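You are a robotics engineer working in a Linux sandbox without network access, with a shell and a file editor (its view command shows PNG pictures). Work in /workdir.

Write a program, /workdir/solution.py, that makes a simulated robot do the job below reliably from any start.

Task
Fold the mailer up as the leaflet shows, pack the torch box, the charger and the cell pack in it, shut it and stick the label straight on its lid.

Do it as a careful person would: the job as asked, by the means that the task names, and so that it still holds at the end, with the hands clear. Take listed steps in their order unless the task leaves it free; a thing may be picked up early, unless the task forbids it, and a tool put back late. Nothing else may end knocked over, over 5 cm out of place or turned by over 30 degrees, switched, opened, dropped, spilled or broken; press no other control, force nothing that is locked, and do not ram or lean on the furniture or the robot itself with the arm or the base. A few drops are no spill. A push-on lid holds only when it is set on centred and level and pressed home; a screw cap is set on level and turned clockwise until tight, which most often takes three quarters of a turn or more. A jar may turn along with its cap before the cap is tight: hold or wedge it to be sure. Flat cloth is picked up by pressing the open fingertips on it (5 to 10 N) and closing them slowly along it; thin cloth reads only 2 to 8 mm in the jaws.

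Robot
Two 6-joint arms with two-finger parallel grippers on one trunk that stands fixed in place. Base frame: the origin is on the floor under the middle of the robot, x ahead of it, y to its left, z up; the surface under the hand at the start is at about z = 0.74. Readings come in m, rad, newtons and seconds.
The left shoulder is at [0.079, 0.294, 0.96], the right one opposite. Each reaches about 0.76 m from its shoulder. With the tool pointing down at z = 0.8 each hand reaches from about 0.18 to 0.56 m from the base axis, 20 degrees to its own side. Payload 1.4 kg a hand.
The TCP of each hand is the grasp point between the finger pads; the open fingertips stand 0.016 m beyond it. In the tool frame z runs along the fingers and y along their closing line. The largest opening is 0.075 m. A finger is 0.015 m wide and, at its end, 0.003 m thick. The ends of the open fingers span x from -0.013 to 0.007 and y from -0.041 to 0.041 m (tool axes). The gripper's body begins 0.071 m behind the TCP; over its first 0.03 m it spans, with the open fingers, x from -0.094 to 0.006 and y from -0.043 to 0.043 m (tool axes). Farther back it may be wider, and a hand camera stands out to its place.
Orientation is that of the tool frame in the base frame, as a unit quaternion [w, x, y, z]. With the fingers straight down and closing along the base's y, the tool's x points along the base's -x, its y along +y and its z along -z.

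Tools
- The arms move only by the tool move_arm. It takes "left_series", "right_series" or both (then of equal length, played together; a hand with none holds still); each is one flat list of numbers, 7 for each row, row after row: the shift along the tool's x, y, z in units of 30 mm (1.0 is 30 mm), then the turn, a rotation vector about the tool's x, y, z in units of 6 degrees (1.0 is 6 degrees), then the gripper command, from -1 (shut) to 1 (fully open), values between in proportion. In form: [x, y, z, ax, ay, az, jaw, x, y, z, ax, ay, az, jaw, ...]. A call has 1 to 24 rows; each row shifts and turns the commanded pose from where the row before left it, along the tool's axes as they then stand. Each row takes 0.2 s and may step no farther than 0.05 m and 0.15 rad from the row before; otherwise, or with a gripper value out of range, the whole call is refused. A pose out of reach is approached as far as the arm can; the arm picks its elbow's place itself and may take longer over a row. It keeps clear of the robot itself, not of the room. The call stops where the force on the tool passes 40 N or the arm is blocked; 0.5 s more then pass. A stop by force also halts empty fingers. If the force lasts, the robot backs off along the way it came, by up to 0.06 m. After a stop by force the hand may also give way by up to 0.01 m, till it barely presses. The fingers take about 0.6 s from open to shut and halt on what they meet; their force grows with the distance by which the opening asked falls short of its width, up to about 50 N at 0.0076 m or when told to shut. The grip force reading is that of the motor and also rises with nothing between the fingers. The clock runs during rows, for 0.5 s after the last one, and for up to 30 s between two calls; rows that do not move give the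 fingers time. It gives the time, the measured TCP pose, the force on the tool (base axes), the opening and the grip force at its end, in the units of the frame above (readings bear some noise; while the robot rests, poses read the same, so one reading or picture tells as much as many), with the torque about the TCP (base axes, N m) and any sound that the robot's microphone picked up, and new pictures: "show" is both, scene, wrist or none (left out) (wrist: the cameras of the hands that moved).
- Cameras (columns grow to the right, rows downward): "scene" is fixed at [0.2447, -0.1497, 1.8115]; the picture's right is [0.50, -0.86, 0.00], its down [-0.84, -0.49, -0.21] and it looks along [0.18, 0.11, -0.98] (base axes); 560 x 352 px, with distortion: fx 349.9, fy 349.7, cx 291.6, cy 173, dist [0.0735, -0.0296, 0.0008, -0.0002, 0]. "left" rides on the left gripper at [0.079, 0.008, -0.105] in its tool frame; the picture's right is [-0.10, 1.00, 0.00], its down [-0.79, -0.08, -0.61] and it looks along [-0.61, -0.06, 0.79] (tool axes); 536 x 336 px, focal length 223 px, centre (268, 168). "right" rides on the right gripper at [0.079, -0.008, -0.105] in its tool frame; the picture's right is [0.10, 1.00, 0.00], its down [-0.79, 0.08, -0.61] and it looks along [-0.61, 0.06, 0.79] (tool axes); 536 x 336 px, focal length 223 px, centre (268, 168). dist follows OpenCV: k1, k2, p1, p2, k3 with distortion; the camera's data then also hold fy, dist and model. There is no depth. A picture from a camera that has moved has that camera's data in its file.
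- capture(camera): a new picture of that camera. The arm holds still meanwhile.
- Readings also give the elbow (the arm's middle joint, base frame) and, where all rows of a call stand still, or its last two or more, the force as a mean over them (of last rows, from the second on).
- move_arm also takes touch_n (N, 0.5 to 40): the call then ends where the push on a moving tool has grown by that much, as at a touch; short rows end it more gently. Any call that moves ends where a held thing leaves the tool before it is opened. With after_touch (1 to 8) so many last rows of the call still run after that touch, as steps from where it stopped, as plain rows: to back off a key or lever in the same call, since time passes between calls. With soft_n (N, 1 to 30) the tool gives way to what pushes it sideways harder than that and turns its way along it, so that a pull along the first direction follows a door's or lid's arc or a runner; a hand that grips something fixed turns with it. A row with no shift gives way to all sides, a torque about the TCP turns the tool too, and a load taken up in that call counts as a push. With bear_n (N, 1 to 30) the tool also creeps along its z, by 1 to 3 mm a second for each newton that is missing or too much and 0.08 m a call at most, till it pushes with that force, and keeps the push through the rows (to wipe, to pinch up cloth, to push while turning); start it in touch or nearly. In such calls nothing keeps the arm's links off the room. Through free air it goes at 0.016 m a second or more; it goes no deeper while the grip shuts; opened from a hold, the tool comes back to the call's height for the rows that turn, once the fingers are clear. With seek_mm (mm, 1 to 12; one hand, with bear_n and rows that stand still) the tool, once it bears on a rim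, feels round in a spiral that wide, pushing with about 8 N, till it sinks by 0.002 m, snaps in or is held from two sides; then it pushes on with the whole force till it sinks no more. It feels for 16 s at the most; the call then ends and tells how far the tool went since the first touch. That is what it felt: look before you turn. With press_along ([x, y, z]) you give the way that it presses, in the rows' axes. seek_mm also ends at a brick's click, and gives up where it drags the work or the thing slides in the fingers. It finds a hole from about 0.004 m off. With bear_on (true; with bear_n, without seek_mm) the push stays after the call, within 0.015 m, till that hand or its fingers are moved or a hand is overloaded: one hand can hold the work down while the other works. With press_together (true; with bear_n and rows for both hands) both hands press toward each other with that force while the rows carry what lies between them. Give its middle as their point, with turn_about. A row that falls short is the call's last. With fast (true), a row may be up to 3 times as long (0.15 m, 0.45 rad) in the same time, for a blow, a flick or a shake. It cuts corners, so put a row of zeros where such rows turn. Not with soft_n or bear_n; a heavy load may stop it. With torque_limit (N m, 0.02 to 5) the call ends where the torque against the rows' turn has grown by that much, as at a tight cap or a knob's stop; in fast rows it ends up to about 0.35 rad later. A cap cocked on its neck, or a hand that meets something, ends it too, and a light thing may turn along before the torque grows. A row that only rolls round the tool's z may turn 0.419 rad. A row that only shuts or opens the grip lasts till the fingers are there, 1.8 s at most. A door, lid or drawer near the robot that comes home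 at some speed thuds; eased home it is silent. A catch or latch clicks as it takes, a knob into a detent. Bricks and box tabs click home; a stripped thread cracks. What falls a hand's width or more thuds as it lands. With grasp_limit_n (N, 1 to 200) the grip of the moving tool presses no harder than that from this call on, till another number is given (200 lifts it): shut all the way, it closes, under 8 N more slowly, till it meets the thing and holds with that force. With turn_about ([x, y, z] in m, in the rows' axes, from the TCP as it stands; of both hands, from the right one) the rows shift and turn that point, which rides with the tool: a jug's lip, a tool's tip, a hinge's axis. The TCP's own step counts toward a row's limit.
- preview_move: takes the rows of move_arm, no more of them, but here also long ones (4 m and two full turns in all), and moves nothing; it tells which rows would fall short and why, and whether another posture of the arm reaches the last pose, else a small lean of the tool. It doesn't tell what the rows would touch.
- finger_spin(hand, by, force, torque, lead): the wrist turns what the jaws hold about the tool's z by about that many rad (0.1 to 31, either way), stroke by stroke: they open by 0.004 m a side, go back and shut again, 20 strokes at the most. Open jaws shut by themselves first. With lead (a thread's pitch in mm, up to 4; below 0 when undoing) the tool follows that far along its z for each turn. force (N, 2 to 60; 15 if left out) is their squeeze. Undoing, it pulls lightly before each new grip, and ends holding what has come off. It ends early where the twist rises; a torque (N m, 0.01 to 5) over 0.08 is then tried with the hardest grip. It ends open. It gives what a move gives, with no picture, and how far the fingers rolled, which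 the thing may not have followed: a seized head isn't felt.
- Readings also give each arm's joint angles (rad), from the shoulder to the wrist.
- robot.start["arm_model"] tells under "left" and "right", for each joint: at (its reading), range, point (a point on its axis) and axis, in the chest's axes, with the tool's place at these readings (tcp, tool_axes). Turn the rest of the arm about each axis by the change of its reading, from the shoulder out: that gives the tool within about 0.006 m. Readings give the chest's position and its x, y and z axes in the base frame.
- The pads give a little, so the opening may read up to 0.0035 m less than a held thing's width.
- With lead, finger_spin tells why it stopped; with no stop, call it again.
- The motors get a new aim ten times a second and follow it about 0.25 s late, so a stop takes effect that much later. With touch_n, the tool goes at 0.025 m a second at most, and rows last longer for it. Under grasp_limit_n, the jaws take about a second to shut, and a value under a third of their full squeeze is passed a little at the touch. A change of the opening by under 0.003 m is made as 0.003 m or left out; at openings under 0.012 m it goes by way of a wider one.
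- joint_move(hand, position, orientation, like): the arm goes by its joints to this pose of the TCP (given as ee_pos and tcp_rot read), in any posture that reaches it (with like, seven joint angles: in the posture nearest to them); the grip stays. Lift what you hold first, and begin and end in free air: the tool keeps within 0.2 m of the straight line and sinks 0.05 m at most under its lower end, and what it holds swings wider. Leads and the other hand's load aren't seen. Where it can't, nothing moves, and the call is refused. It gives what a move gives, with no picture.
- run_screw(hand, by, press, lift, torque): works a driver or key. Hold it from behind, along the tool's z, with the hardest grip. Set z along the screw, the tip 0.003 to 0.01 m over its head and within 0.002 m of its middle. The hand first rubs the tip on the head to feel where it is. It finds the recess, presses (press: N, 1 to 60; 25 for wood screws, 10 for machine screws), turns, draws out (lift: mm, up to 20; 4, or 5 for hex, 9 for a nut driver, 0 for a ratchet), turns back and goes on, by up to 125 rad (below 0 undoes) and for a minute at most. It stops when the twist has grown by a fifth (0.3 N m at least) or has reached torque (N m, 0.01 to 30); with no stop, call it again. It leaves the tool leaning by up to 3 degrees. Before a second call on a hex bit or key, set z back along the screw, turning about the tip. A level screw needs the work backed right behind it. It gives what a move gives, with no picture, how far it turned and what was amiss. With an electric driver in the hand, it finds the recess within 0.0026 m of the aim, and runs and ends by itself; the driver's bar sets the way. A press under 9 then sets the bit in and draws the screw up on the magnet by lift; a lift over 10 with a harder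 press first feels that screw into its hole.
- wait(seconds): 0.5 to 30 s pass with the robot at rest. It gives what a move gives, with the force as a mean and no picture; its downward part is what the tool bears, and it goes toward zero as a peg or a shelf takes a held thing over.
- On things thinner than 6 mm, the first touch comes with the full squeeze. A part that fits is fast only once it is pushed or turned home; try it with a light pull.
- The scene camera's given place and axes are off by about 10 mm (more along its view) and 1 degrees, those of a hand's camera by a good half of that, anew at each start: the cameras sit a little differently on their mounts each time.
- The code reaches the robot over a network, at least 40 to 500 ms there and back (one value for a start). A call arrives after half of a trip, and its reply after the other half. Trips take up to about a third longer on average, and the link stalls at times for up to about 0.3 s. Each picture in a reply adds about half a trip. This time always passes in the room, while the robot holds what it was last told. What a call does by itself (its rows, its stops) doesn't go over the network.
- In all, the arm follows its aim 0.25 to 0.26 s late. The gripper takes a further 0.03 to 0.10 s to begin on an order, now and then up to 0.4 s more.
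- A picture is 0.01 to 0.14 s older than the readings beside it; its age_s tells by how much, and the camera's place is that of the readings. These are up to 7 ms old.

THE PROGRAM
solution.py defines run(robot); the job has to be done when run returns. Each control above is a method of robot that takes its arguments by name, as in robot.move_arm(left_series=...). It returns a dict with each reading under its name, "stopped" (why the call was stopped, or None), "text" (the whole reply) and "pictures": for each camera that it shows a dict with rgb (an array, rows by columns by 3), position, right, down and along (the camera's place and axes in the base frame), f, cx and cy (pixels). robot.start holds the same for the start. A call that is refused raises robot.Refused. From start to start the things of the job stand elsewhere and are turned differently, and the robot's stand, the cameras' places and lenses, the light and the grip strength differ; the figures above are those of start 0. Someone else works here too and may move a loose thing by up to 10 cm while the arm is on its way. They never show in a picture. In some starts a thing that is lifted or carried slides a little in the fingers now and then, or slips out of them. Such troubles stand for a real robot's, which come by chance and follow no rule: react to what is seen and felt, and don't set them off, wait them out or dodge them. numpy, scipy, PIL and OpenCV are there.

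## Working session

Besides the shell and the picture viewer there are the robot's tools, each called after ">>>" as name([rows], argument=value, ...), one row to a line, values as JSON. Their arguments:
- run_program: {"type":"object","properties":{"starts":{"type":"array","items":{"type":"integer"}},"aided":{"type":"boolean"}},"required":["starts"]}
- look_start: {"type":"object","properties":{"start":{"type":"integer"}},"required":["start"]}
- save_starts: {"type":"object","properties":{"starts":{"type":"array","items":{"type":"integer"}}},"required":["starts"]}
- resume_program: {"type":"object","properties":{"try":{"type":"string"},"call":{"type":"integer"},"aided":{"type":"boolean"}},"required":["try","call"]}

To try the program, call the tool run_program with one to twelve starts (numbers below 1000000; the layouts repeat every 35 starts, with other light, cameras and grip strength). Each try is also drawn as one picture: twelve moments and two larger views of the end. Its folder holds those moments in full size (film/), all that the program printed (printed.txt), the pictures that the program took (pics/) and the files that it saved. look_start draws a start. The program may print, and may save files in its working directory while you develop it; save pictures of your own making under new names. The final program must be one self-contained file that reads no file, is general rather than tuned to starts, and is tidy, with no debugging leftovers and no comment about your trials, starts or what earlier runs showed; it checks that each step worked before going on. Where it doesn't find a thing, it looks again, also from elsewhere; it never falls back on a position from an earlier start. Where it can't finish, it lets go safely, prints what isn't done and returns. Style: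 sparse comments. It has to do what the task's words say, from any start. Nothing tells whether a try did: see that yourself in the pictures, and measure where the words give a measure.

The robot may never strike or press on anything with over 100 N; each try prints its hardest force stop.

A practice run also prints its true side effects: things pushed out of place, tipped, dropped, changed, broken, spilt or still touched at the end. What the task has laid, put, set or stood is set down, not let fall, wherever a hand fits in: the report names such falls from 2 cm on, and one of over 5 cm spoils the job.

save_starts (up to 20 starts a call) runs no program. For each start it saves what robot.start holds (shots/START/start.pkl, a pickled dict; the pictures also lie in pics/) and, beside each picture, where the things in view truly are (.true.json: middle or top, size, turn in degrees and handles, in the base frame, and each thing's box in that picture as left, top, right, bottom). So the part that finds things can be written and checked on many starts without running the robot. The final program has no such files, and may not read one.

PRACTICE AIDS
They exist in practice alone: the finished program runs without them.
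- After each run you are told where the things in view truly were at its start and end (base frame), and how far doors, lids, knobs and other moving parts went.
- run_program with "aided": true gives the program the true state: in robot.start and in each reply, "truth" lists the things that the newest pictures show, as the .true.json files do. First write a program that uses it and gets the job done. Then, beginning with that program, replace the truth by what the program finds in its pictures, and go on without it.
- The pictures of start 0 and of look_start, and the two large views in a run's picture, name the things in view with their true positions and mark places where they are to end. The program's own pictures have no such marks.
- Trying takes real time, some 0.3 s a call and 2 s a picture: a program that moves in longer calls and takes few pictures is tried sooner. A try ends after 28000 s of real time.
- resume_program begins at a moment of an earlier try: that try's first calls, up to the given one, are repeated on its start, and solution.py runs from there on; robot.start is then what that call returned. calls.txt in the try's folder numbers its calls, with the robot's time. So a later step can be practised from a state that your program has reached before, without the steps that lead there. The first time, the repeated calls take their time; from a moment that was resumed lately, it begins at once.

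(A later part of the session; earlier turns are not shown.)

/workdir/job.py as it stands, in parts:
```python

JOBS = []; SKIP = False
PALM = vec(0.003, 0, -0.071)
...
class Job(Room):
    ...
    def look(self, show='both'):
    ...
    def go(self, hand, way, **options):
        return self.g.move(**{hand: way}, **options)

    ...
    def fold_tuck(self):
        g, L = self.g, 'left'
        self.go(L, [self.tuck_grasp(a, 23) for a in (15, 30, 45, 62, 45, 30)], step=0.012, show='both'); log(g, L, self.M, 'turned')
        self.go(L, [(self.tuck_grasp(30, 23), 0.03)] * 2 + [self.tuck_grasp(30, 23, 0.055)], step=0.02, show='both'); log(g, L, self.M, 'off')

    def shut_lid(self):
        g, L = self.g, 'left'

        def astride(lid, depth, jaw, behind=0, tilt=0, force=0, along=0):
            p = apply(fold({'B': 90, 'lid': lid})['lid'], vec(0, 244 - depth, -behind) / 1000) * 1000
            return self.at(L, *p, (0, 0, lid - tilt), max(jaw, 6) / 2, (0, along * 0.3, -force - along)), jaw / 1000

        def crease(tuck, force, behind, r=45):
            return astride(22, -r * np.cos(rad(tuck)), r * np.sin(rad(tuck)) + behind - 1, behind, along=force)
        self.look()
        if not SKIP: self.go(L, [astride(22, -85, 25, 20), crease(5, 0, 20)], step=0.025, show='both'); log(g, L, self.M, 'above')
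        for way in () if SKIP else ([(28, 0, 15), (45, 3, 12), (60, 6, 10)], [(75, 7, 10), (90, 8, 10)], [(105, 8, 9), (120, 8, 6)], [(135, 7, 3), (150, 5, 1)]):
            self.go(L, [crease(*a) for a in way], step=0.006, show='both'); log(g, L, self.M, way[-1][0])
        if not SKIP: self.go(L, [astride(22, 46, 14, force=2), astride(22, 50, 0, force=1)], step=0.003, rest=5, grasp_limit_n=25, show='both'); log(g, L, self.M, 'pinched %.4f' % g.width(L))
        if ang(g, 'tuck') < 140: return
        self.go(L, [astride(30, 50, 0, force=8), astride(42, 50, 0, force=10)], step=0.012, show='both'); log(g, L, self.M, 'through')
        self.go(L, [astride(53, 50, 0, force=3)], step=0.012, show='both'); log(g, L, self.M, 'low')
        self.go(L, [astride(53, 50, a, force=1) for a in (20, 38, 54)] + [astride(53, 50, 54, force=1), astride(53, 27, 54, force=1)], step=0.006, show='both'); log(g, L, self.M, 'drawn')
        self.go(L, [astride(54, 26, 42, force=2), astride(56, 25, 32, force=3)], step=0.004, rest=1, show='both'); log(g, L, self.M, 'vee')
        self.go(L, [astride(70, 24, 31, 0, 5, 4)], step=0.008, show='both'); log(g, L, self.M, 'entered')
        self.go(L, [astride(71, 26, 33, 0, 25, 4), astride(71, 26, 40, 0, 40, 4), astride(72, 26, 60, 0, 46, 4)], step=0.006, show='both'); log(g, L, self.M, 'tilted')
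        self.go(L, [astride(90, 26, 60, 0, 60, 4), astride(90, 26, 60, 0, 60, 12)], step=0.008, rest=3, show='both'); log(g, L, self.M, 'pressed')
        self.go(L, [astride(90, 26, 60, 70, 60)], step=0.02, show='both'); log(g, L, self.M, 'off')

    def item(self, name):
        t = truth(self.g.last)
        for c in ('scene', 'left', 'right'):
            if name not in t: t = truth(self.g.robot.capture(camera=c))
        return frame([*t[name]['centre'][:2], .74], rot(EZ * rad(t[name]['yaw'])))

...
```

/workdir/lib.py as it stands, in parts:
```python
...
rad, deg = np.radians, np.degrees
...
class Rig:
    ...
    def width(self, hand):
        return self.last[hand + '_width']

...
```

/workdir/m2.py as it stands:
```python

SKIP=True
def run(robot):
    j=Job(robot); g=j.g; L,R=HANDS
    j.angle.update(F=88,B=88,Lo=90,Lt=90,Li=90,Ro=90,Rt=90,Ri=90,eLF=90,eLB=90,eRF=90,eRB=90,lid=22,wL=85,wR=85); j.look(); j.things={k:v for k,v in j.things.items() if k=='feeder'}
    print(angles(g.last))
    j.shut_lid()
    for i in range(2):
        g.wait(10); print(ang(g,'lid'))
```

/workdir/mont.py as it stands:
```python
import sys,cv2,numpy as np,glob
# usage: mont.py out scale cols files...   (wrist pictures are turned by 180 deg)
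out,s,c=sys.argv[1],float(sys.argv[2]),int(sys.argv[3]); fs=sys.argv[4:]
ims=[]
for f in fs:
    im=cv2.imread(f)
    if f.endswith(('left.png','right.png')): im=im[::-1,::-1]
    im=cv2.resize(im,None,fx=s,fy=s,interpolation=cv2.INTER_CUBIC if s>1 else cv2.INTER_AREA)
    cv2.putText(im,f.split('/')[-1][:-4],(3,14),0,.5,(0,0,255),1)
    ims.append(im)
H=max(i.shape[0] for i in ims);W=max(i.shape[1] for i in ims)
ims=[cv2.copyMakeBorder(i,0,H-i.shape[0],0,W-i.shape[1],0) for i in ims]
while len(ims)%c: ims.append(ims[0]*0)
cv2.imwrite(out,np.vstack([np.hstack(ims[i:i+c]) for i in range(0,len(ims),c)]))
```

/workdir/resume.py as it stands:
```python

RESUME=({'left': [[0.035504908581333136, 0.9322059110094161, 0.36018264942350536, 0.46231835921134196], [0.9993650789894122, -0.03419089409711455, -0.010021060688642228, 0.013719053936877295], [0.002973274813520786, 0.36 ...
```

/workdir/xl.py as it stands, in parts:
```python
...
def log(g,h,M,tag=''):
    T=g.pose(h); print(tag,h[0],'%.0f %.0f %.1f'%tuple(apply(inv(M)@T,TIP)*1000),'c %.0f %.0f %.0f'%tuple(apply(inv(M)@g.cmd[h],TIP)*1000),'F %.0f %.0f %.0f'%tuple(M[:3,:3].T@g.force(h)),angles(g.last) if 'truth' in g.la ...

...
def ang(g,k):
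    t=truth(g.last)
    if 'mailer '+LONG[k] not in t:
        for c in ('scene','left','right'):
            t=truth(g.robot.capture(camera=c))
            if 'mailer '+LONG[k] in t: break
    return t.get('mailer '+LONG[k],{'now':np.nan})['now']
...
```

```bash
cd /workdir; cat pb.py clr.py | head -90; ls runs | tail -5; ls runs/084_start1 runs/084_start1/pics | head -50
```

```text
# probing helper: from pb import *
import os
os.system('cat lib.py card.py world.py xl.py job.py > v/mod.py')
exec(open('v/mod.py').read())
class F0:
    start=dict(stopped=None,text='',time=0,**{h+k:v for h in ('left','right') for k,v in (('_ee_pos',[.3,.3*SIDE[h],.95]),('_tcp_rot',[0,0,1,0]),('_width',.075),('_ft_force',[0,0,0]))})
j=Job(F0); L,R=HANDS
BOX=dict(F=88,B=88,Lo=90,Lt=90,Li=90,Ro=90,Rt=90,Ri=90,eLF=90,eLB=90,eRF=90,eRB=90)
def place(x,y,yaw=-90): j.M=frame([x,y,.74],rot(EZ*rad(yaw)))
NAMES=list(PANELS)
def info(h,T,jaw=0,skip=(),**ang):
    q,m=ik(h,T); b=body(h,T,jaw); keep=[i for i in range(len(b)-4) if i>25 or i%13>3]
    c=card_gap(b[keep],j.M,{**j.angle,**ang})
    for k in skip: c[:20-2,NAMES.index(k)]=9
    i,k=np.unravel_index(c.argmin(),c.shape)
    return 'm%.2f(q%d) tr%.0f tb%.0f %s:%d %.0f'%(m,np.argmin(np.minimum(q-Q_LO,Q_HI-q)),trunk_gap(T)*1000,((b[keep,2]-b[keep,3]).min()-.74)*1000,NAMES[k],keep[i],c.min()*1000)
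def two(A,B,ja=0,jb=0): return 'gap %.0f'%(gap(body(L,A,ja),body(R,B,jb))*1000)
# design tool: clearance between hand and card
from lib import *
exec(open('card.py').read()); exec(open('xl.py').read())
PART=['fp']*13+['fm']*13+['body']*8+['cam']*2+['wrist']*5+['arm']*4
def clear(h,T,jaw,M,angles,skip=(),panels=None):
    b=body(h,T,jaw); G=card_gap(b,M,angles)*1000; out={}
    for i,pn in enumerate(PART):
        pn='tip' if pn[0]=='f' and i%13<4 else pn
        for k,d in zip(PANELS,G[i]):
            if not((pn,k) in skip or pn in skip or k in skip): out[pn,k]=min(d,out.get((pn,k),999))
        if pn!='tip' and 'table' not in skip: out[pn,'table']=min((b[i,2]-b[i,3]-.74)*1000,out.get((pn,'table'),999))
    return out
def worst(d,n=3): return ' '.join('%s/%s=%.0f'%(*k,v) for k,v in sorted(d.items(),key=lambda kv:kv[1])[:n])
def Mat(x=.385,y=0,yaw=-90): return frame([x,y,.74],rot(EZ*rad(yaw)))
BOX=dict(F=87,B=87,Lo=90,Lt=90,Li=90,Ro=90,Rt=90,Ri=90,eLF=90,eLB=90,eRF=90,eRB=90,lid=9,wL=12)
080_start1
081_start1
082_start1
083_start1
084_start1
runs/084_start1:
calls.txt
cmds.pkl
film
film.png
pics
printed.txt
solution.py

runs/084_start1/pics:
349_left.json
349_left.png
349_scene.json
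349_scene.png
350_left.json
350_left.png
350_scene.json
350_scene.png
351_left.json
351_left.png
351_scene.json
351_scene.png
352_left.json
352_left.png
352_scene.json
352_scene.png
353_left.json
353_left.png
353_scene.json
353_scene.png
354_left.json
354_left.png
354_scene.json
354_scene.png
355_left.json
355_left.png
355_scene.json
355_scene.png
356_left.json
356_left.png
356_scene.json
356_scene.png
357_left.json
357_left.png
357_scene.json
357_scene.png
```

```bash
cd /workdir && cat runs/084_start1/printed.txt | cut -c1-260; cat runs/083_start1/printed.txt | cut -c1-260; python mont.py v/m.png 0.9 3 runs/084_start1/pics/35{0,1,2,3,4,6}_left.png
```

```text
Lt=79 Ri=98 Rt=81 Ro=90 B=90 lid=23 tuck=172 eRF=90 wL=80 wR=80 |431 16 742 y-92 t0
through l -1 9 118.3 c -15 -21 64 F -0 -3 13 Lt=89 Ri=89 Rt=90 Ro=90 F=90 B=90 lid=44 tuck=172 wL=88 wR=88 |431 16 742 y-92 t0
low l -2 6 112.1 c -4 -3 88 F 1 1 4 Lt=89 Ri=89 Rt=90 Ro=90 F=90 B=91 lid=55 tuck=172 wL=88 wR=88 |437 16 741 y-93 t0
drawn l 0 -23 102.3 c -1 -31 94 F 0 2 0 Li=91 Lt=89 Ri=89 Rt=90 Ro=90 F=90 B=91 lid=45 tuck=105 wL=88 wR=88 |414 15 741 y-93 t0
vee l 0 -25 101.4 c -3 -33 89 F 1 1 3 Li=91 Lt=89 Ri=89 Rt=90 Ro=90 F=90 B=91 lid=46 tuck=105 wL=88 wR=88 |412 15 741 y-94 t0
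entered l -0 -31 93.5 c -4 -42 64 F -3 -2 9 Li=91 Lt=89 Ri=89 Rt=90 Ro=90 F=91 B=91 lid=55 tuck=107 wL=88 wR=88 |412 15 743 y-93 t1
tilted l 6 -29 103.7 c -5 -67 66 F -1 2 5 Li=91 Lt=89 Ri=89 Rt=90 Ro=90 F=91 B=91 lid=36 tuck=106 eLB=90 wL=86 wR=86 |406 13 741 y-92 t0
pressed l 9 -28 80.5 c -19 -101 6 F -1 2 14 Li=91 Lt=89 Ri=89 Rt=90 Ro=90 F=91 B=91 lid=48 tuck=120 eLB=90 wL=88 wR=88 |404 13 741 y-92 t0
   ! stopped in row 6 (left hand): the held thing left the tool; the commanded pose is now the measured one
off l -11 -59 98.8 c -11 -59 99 F 0 0 -0 Li=91 Lt=89 Ri=89 Rt=90 Ro=90 F=91 B=91 lid=34 tuck=116 eLB=90 wL=86 wR=86 |364 30 741 y-92 t0
33.3
33.0
Li=103 Ri=98 Rt=81 Ro=90 F=89 B=91 lid=21 tuck=-5 eRF=90 eLB=90 wR=79 |429 22 741 y-91 t0
turned l 37 4 204.8 c 35 1 196 F 1 1 -0 Ri=98 Rt=81 Ro=90 F=89 B=91 lid=21 tuck=27 eRF=90 eLB=90 wR=79 |437 17 741 y-92 t0
off l 18 -38 229.0 c 18 -39 230 F 1 2 -0 Li=103 Ri=98 Rt=81 Ro=90 F=89 B=91 lid=21 tuck=27 eLB=90 wR=79 |437 17 741 y-92 t0
above l -1 8 225.2 c 0 9 221 F 4 4 2 Li=103 Ri=98 Rt=81 Ro=90 F=89 B=91 lid=21 tuck=27 eRF=90 eLB=90 wR=79 |437 17 741 y-92 t0
60 l 0 -0 189.7 c -2 -11 168 F 2 2 6 Lt=77 Ri=98 Rt=81 Ro=90 F=90 B=91 lid=23 tuck=71 eRF=90 eLB=90 wR=80 |437 17 741 y-92 t0
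90 l -1 -3 154.3 c -4 -9 138 F -2 -0 3 Li=100 Lt=80 Ri=98 Rt=81 Ro=90 F=90 B=91 lid=24 tuck=107 eLB=90 wR=80 |437 17 741 y-92 t0
120 l -1 8 140.1 c -4 0 118 F 0 -0 5 Li=100 Lt=80 Ri=98 Rt=81 Ro=90 F=90 B=91 lid=24 tuck=130 eLB=90 wR=80 |436 17 741 y-92 t0
150 l -1 22 132.7 c -2 17 117 F -3 -3 2 Lt=79 Ri=98 Rt=81 Ro=90 B=91 lid=23 tuck=160 eRF=90 wL=80 wR=80 |433 17 741 y-92 t0
pinched 0.0092 l -1 28 133.3 c -1 31 124 F -1 -3 2 Lt=79 Ri=98 Rt=81 Ro=90 B=90 lid=23 tuck=172 eRF=90 wL=80 wR=80 |431 16 742 y-92 t0
through l -0 5 118.2 c -15 -21 63 F -1 -3 14 Lt=89 Ri=89 Rt=90 Ro=90 F=90 B=90 lid=45 tuck=172 wL=88 wR=88 |431 16 742 y-92 t1
low l -6 -8 89.5 c -3 -10 69 F 1 -3 7 Lt=89 Ri=89 Rt=90 Ro=90 F=90 B=90 lid=76 tuck=172 wL=89 wR=89 |443 16 742 y-94 t0
drawn l 0 -41 89.5 c -3 -50 73 F -0 1 1 Li=91 Lt=89 Ri=89 Rt=90 F=90 B=91 lid=71 tuck=162 wL=89 wR=89 |414 17 741 y-95 t0
tilted l 2 -56 79.7 c -4 -71 64 F -1 -1 4 Li=91 Lt=89 Ri=89 Rt=90 Ro=90 F=90 B=91 lid=70 tuck=125 eLB=90 wL=89 wR=89 |408 18 741 y-94 t0
pressed l 6 -55 72.0 c -20 -107 -2 F -3 -1 23 Li=91 Lt=89 Ri=89 Rt=90 Ro=90 F=90 B=91 lid=71 tuck=130 wL=89 wR=89 |407 18 741 y-94 t0
off l -5 -66 112.9 c 0 -63 118 F -1 -0 -2 Li=91 Lt=89 Ri=89 Rt=90 Ro=90 F=89 B=91 lid=52 tuck=121 eLB=90 wL=88 wR=88 |399 25 741 y-94 t0
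52.2
51.9
```

View /workdir/v/m.png

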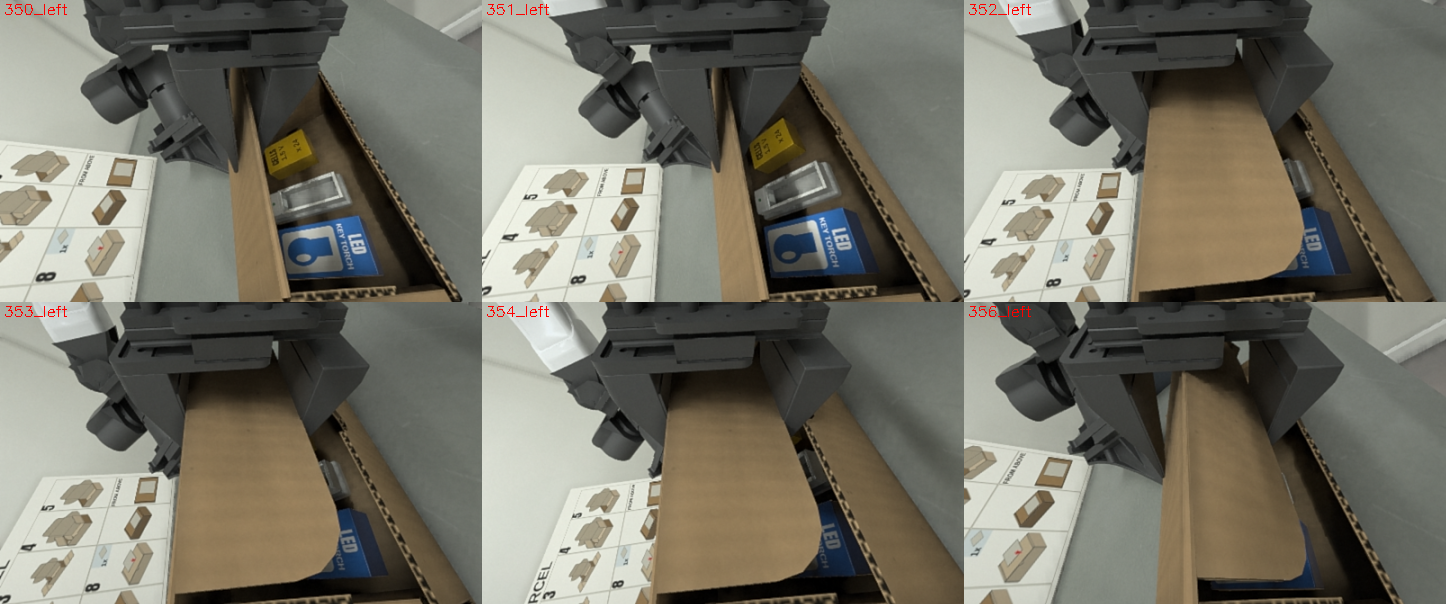

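```bash
cd /workdir && python - <<'E'
s=open('job.py').read()
a=s.index("        self.go(L, [astride(53, 50, a, force=1) for a in (20, 38, 54)]")
b=s.index("    def item(self, name):")
s=s[:a]+'''
        def vee(lid, tuck, force, d=48):
            half = 90 - tuck / 2
            return astride(lid, d, 2 * d * np.sin(rad(half)) + 5, 0, half, force)
        self.go(L, [vee(54, a, 3) for a in (168, 160, 152, 144, 136, 128)], step=0.006, show='both'); log(g, L, self.M, 'vee')
        self.go(L, [vee(70, 128, 5)], step=0.008, show='both'); log(g, L, self.M, 'entered')
        self.go(L, [astride(71, 48, w, 0, tilt, 6) for w, tilt in ((49, 38), (53, 50), (60, 60), (72, 66))], step=0.006, show='both'); log(g, L, self.M, 'tilted')
        self.go(L, [astride(90, 48, 72, 0, 85, 6), astride(90, 48, 72, 0, 85, 16)], step=0.008, rest=3, show='both'); log(g, L, self.M, 'pressed')
        self.go(L, [astride(90, 48, 72, 70, 85)], step=0.02, show='both'); log(g, L, self.M, 'off')

'''+s[b:]
open('job.py','w').write(s)
E
python res.py 083_start1 278; ./mk.sh lib.py card.py world.py xl.py job.py m2.py resume.py; ANG="dict(lid=22,B=88,wL=85,wR=85,tuck=150)" python dry.py .431 .016 -92
```

```text
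717.2 717.2
built
calls 7
```

>>> resume_program(try="083_start1", call=278, aided=true)

```text
start 1: the program ran to its end; ended at 758 s after 9 calls; force stops 0; side effects: none; picture: runs/085_start1/film.png
truly, at the start (base frame, m): mailer middle [0.411, 0.055, 0.741], turned -83.0 degrees; torch box middle [0.312, 0.351, 0.753], turned 141.0 degrees; mailer inside top [0.415, 0.055, 0.743], turned -83.0 degrees; charger middle [0.607, 0.314, 0.751], turned 164.0 degrees; cell pack middle [0.317, -0.252, 0.752], turned -79.0 degrees; label middle [0.479, -0.366, 0.815], turned -77.0 degrees; mailer right front ear middle [0.334, -0.078, 0.741], turned to -0.0 degrees (shut 90.0, open 0.0); mailer right wall top middle [0.43, -0.109, 0.741], turned to 0.0 degrees (shut 90.0, open 0.0); mailer right inner wall middle [0.434, -0.143, 0.741], turned to 0.0 degrees (shut 90.0, open 0.0); mailer right outer wall middle [0.426, -0.075, 0.741], turned to 0.0 degrees (shut 90.0, open 0.0); mailer left front ear middle [0.306, 0.166, 0.741], turned to -0.0 degrees (shut 90.0, open 0.0); mailer front wall middle [0.319, 0.044, 0.741], turned to 0.0 degrees (shut 90.0, open 0.0); mailer left outer wall middle [0.396, 0.184, 0.741], turned to 0.0 degrees (shut 90.0, open 0.0); mailer left wall top middle [0.392, 0.218, 0.741], turned to 0.0 degrees (shut 90.0, open 0.0); mailer left inner wall middle [0.388, 0.252, 0.741], turned to 0.0 degrees (shut 90.0, open 0.0); mailer right back ear middle [0.517, -0.056, 0.741], turned to 0.0 degrees (shut 90.0, open 0.0)
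truly, at the end (base frame, m): label middle [0.482, -0.361, 0.815], turned -80.0 degrees; mailer lid middle [0.419, 0.023, 0.821], turned to 72.8 degrees (shut 90.0, open 0.0); mailer back wall middle [0.478, 0.022, 0.773], turned to 91.2 degrees (shut 90.0, open 0.0); mailer tuck flap middle [0.36, 0.023, 0.809], turned to 101.8 degrees (shut 90.0, open 0.0); mailer right outer wall middle [0.416, -0.076, 0.773], turned to 89.6 degrees (shut 90.0, open 0.0); mailer right wall top middle [0.416, -0.072, 0.805], turned to 90.1 degrees (shut 90.0, open 0.0); mailer right lid wing middle [0.411, -0.065, 0.799], turned to 88.6 degrees (shut 90.0, open 0.0); mailer front wall middle [0.355, 0.023, 0.773], turned to 89.4 degrees (shut 90.0, open 0.0); label feeder middle [0.517, -0.355, 0.777], turned -80.0 degrees; leaflet middle [0.851, -0.003, 0.873], turned -89.0 degrees
truly, parts that move: mailer right front ear turns from 90 (shut) to 0 (open) degrees: -0 at the start, -0 to 89.5 on the way, 89.5 at the end; mailer right wall top turns from 90 (shut) to 0 (open) degrees: 0 at the start, 0 to 90.2 on the way, 90.1 at the end; mailer right inner wall turns from 90 (shut) to 0 (open) degrees: 0 at the start, 0 to 98.3 on the way, 89.2 at the end; mailer right outer wall turns from 90 (shut) to 0 (open) degrees: 0 at the start, 0 to 89.6 on the way, 89.6 at the end; mailer left front ear turns from 90 (shut) to 0 (open) degrees: -0 at the start, -0 to -0 on the way, -0 at the end; mailer front wall turns from 90 (shut) to 0 (open) degrees: 0 at the start, 0 to 89.5 on the way, 89.4 at the end; mailer left outer wall turns from 90 (shut) to 0 (open) degrees: 0 at the start, 0 to 0 on the way, 0 at the end; mailer left wall top turns from 90 (shut) to 0 (open) degrees: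 0 at the start, 0 to 88.8 on the way, 88.7 at the end
Lt=79 Ri=98 Rt=81 Ro=90 B=90 lid=23 tuck=172 eRF=90 wL=80 wR=80 |431 16 742 y-92 t0
through l -1 9 118.4 c -15 -21 64 F 3 -2 12 Lt=89 Ri=89 Rt=90 Ro=90 F=90 B=90 lid=44 tuck=172 wL=88 wR=88 |431 16 742 y-92 t0
low l -2 4 111.7 c -4 -3 88 F -1 -1 5 Lt=89 Ri=89 Rt=90 Ro=90 F=90 B=90 lid=55 tuck=172 wL=88 wR=88 |436 16 741 y-93 t0
vee l 3 -7 104.0 c -4 -27 83 F -1 1 3 Li=91 Ri=89 Rt=90 Ro=90 F=90 B=91 lid=49 tuck=136 eLB=90 wL=88 wR=88 |433 16 741 y-93 t0
entered l 3 -20 74.7 c -7 -39 49 F 1 3 5 Li=91 Lt=89 Ri=89 Rt=90 Ro=90 F=90 B=91 lid=77 tuck=134 eLB=90 wL=89 wR=89 |433 16 741 y-93 t0
tilted l 2 -35 80.4 c -3 -56 67 F -3 -3 2 Li=91 Ri=89 Rt=90 Ro=90 F=89 B=91 lid=76 tuck=102 eLB=90 wR=89 |426 16 741 y-92 t0
pressed l 4 -40 63.9 c -11 -87 16 F 0 1 15 Li=91 Lt=89 Ri=89 Rt=90 Ro=90 F=89 B=91 lid=92 tuck=102 eLB=90 wR=89 |426 16 741 y-92 t0
off l -1 -47 127.0 c 0 -46 133 F -2 -1 -1 Li=91 Ri=89 Rt=90 Ro=90 F=89 B=91 lid=73 tuck=102 eLB=90 wR=89 |417 23 741 y-91 t0
72.8
72.8
```

```bash
cd /workdir && python - <<'E'
s=open('job.py').read()
a=s.index("        def crease(tuck, force, behind, r=45):")
b=s.index("        self.go(L, [astride(71, 48, w, 0, tilt, 6)")
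s=s[:a]+'''        def crease(tuck, force, behind, r=46):
            tilt = np.interp(tuck, [75, 130], [0, 22])
            jaw = (r * np.sin(rad(tuck)) + behind + 3) / np.cos(rad(tilt))
            return astride(22, jaw * np.sin(rad(tilt)) - r * np.cos(rad(tuck)), jaw, behind, tilt, along=force)

        def vee(lid, force):
            return astride(lid, 46, 42, 0, 23, force)
        self.look()
        self.go(L, [astride(22, -85, 25, 20), crease(5, 0, 20)], step=0.025, show='both'); log(g, L, self.M, 'above')
        for way in ([(28, 0, 15), (45, 3, 12), (60, 5, 10)], [(75, 6, 10), (90, 6, 10)], [(105, 6, 8), (118, 5, 5)]):
            self.go(L, [crease(*a) for a in way], step=0.006, show='both'); log(g, L, self.M, way[-1][0])
        self.go(L, [vee(22, 2)], step=0.003, rest=2, show='both'); log(g, L, self.M, 'vee %.4f' % g.width(L))
        if ang(g, 'tuck') < 110: return
        self.go(L, [vee(30, 7), vee(42, 8)], step=0.012, show='both'); log(g, L, self.M, 'through')
        if ang(g, 'lid') < 30: return
        self.go(L, [vee(54, 4), vee(68, 5)], step=0.01, show='both'); log(g, L, self.M, 'entered')
'''+s[b:]
s=s.replace("[astride(90, 48, 72, 70, 85)], step=0.02","[astride(90, 48, 72, 10, 85), astride(90, 48, 72, 70, 85)], step=0.015").replace("JOBS = []; SKIP = False","JOBS = []")
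open('job.py','w').write(s)
s=open('m2.py').read().replace("SKIP=True\n","").replace("j.shut_lid()","j.fold_tuck(); j.shut_lid()")
open('m2.py','w').write(s)
E
python res.py 079_start1 270; ./mk.sh lib.py card.py world.py xl.py job.py m2.py resume.py; ANG="dict(lid=32,B=88,wL=85,wR=85,tuck=150)" python dry.py .431 .016 -92
```

```text
694.3 694.3
built
calls 12!! call 7 ['shut_lid:791'] {'left': -0.142} {'left': [-0.71, 1.25, 0.24, 1.68, -0.02, 0.9]}
!! call 8 ['shut_lid:793'] {'left': 0.059} {'left': [-0.72, 1.07, 0.63, 1.45, -0.0, 0.88]}
```

>>> resume_program(try="079_start1", call=270, aided=true)

```text
start 1: the program ran to its end; ended at 738 s after 10 calls; force stops 0; side effects: sp mailer lid is still touched; sp mailer flap is still touched; picture: runs/086_start1/film.png
truly, at the start (base frame, m): mailer middle [0.411, 0.055, 0.741], turned -83.0 degrees; torch box middle [0.312, 0.351, 0.753], turned 141.0 degrees; mailer inside top [0.415, 0.055, 0.743], turned -83.0 degrees; charger middle [0.607, 0.314, 0.751], turned 164.0 degrees; cell pack middle [0.317, -0.252, 0.752], turned -79.0 degrees; label middle [0.479, -0.366, 0.815], turned -77.0 degrees; mailer right front ear middle [0.334, -0.078, 0.741], turned to -0.0 degrees (shut 90.0, open 0.0); mailer right wall top middle [0.43, -0.109, 0.741], turned to 0.0 degrees (shut 90.0, open 0.0); mailer right inner wall middle [0.434, -0.143, 0.741], turned to 0.0 degrees (shut 90.0, open 0.0); mailer right outer wall middle [0.426, -0.075, 0.741], turned to 0.0 degrees (shut 90.0, open 0.0); mailer left front ear middle [0.306, 0.166, 0.741], turned to -0.0 degrees (shut 90.0, open 0.0); mailer front wall middle [0.319, 0.044, 0.741], turned to 0.0 degrees (shut 90.0, open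 0.0); mailer left outer wall middle [0.396, 0.184, 0.741], turned to 0.0 degrees (shut 90.0, open 0.0); mailer left wall top middle [0.392, 0.218, 0.741], turned to 0.0 degrees (shut 90.0, open 0.0); mailer left inner wall middle [0.388, 0.252, 0.741], turned to 0.0 degrees (shut 90.0, open 0.0); mailer right back ear middle [0.517, -0.056, 0.741], turned to 0.0 degrees (shut 90.0, open 0.0)
truly, at the end (base frame, m): mailer middle [0.412, 0.019, 0.741], turned -91.0 degrees; torch box middle [0.415, 0.078, 0.756], turned 83.0 degrees; charger middle [0.418, 0.028, 0.754], turned 86.0 degrees; cell pack middle [0.418, -0.028, 0.755], turned -91.0 degrees; label middle [0.482, -0.361, 0.815], turned -80.0 degrees; mailer lid middle [0.448, 0.019, 0.859], turned to 22.9 degrees (shut 90.0, open 0.0); mailer tuck flap middle [0.417, 0.019, 0.887], turned to 140.2 degrees (shut 90.0, open 0.0); mailer back wall middle [0.473, 0.018, 0.773], turned to 90.8 degrees (shut 90.0, open 0.0); mailer right lid wing middle [0.425, -0.072, 0.851], turned to 80.0 degrees (shut 90.0, open 0.0); mailer right inner wall middle [0.41, -0.072, 0.775], turned to 98.3 degrees (shut 90.0, open 0.0); mailer right outer wall middle [0.41, -0.079, 0.773], turned to 89.6 degrees (shut 90.0, open 0.0); mailer left wall top middle [0.414, 0.115, 0.805], turned to 79.1 degrees (shut 90.0, open 0.0); mailer right wall top middle [0.41, -0.076, 0.805], turned to 81.0 degrees (shut 90.0, open 0.0); mailer front wall middle [0.35, 0.021, 0.773], turned to 89.5 degrees (shut 90.0, open 0.0); mailer left inner wall middle [0.414, 0.111, 0.775], turned to 100.1 degrees (shut 90.0, open 0.0); label feeder middle [0.517, -0.355, 0.777], turned -80.0 degrees
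truly, parts that move: mailer right front ear turns from 90 (shut) to 0 (open) degrees: -0 at the start, -0 to 89.5 on the way, 89.5 at the end; mailer right wall top turns from 90 (shut) to 0 (open) degrees: 0 at the start, 0 to 81 on the way, 81 at the end; mailer right inner wall turns from 90 (shut) to 0 (open) degrees: 0 at the start, 0 to 98.3 on the way, 98.3 at the end; mailer right outer wall turns from 90 (shut) to 0 (open) degrees: 0 at the start, 0 to 89.6 on the way, 89.6 at the end; mailer left front ear turns from 90 (shut) to 0 (open) degrees: -0 at the start, -0 to -0 on the way, -0 at the end; mailer front wall turns from 90 (shut) to 0 (open) degrees: 0 at the start, 0 to 89.5 on the way, 89.5 at the end; mailer left outer wall turns from 90 (shut) to 0 (open) degrees: 0 at the start, 0 to 0 on the way, 0 at the end; mailer left wall top turns from 90 (shut) to 0 (open) degrees: 0 at the start, 0 to 79.9 on the way, 79.1 at the end
Li=103 Ri=98 Rt=81 Ro=90 F=89 B=91 lid=21 tuck=-5 eRF=90 eLB=90 wR=79 |429 22 741 y-91 t0
turned l 37 4 204.8 c 35 1 196 F 1 1 -0 Ri=98 Rt=81 Ro=90 F=89 B=91 lid=21 tuck=27 eRF=90 eLB=90 wR=79 |437 17 741 y-92 t0
off l 18 -38 229.5 c 18 -39 230 F 1 2 -1 Li=103 Ri=98 Rt=81 Ro=90 F=89 B=91 lid=21 tuck=27 eLB=90 wR=79 |437 17 741 y-92 t0
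above l -1 5 224.9 c 0 7 221 F -2 -1 -1 Li=103 Ri=98 Rt=81 Ro=90 F=89 B=91 lid=21 tuck=27 eRF=90 eLB=90 wR=79 |437 17 741 y-92 t0
60 l 1 -2 190.4 c -1 -12 172 F -0 0 4 Lt=78 Ri=98 Rt=81 Ro=90 F=90 B=91 lid=23 tuck=70 eRF=90 eLB=90 wR=80 |437 17 741 y-92 t0
90 l -0 -3 154.5 c -1 -5 144 F -4 -3 1 Li=100 Ri=98 Rt=81 Ro=90 F=90 B=91 lid=24 tuck=102 eLB=90 wR=80 |437 17 741 y-92 t0
118 l -1 9 140.3 c 1 12 124 F -3 -4 3 Li=100 Lt=80 Ri=98 Rt=81 Ro=90 F=90 B=91 lid=24 tuck=119 eLB=90 wR=80 |437 17 741 y-92 t0
vee 0.0403 l 4 20 135.5 c 1 12 127 F 2 2 3 Li=100 Lt=79 Ri=98 Rt=81 Ro=90 F=90 B=90 lid=23 tuck=135 wR=80 |440 16 741 y-93 t0
through l 2 -1 105.2 c -7 -31 81 F 2 3 5 Li=100 Lt=79 Ri=98 Rt=81 Ro=90 F=90 B=91 lid=23 tuck=140 eLB=90 wR=80 |412 19 741 y-91 t0
23.0
22.9
```

```bash
cd /workdir && tail -12 runs/086_start1/calls.txt | cut -c1-120; python - <<'E'
s=open('job.py').read()
s=s.replace("self.go(L, [vee(30, 7), vee(42, 8)], step=0.012, show='both'); log(g, L, self.M, 'through')","self.go(L, [vee(23, 12), vee(27, 15)], step=0.012, show='both'); log(g, L, self.M, 'loaded')\n        self.go(L, [vee(33, 14), vee(42, 10)], step=0.012, show='both'); log(g, L, self.M, 'through')")
s=s.replace("        self.go(L, [astride(22, -85, 25, 20), crease(5, 0, 20)]","        if not SKIP: self.go(L, [astride(22, -85, 25, 20), crease(5, 0, 20)]").replace("for way in ([(28, 0, 15)","for way in () if SKIP else ([(28, 0, 15)").replace("        self.go(L, [vee(22, 2)]","        if not SKIP: self.go(L, [vee(22, 2)]").replace("JOBS = []","JOBS = []; SKIP = False")
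open('job.py','w').write(s)
s=open('m2.py').read().replace("j.fold_tuck(); j.shut_lid()","j.shut_lid()")
open('m2.py','w').write("\nSKIP=True"+s)
E
```

```text
269 689.3 s move_arm
270 694.3 s move_arm
271 698.8 s move_arm
272 701.1 s move_arm
273 703.8 s move_arm
274 707.2 s move_arm
275 709.6 s move_arm
276 711.8 s move_arm
277 713.6 s move_arm
278 716.0 s move_arm
279 727.2 s wait
280 738.0 s wait
```

```bash
cd /workdir && python res.py 086_start1 277; ./mk.sh lib.py card.py world.py xl.py job.py m2.py resume.py; ANG="dict(lid=32,B=88,wL=85,wR=85,tuck=150)" python dry.py .44 .016 -92
```

```text
713.6 713.6
built
calls 6!! call 1 ['shut_lid:793'] {'left': -0.137} {'left': [-0.7, 1.27, 0.24, 1.67, -0.03, 0.91]}
```

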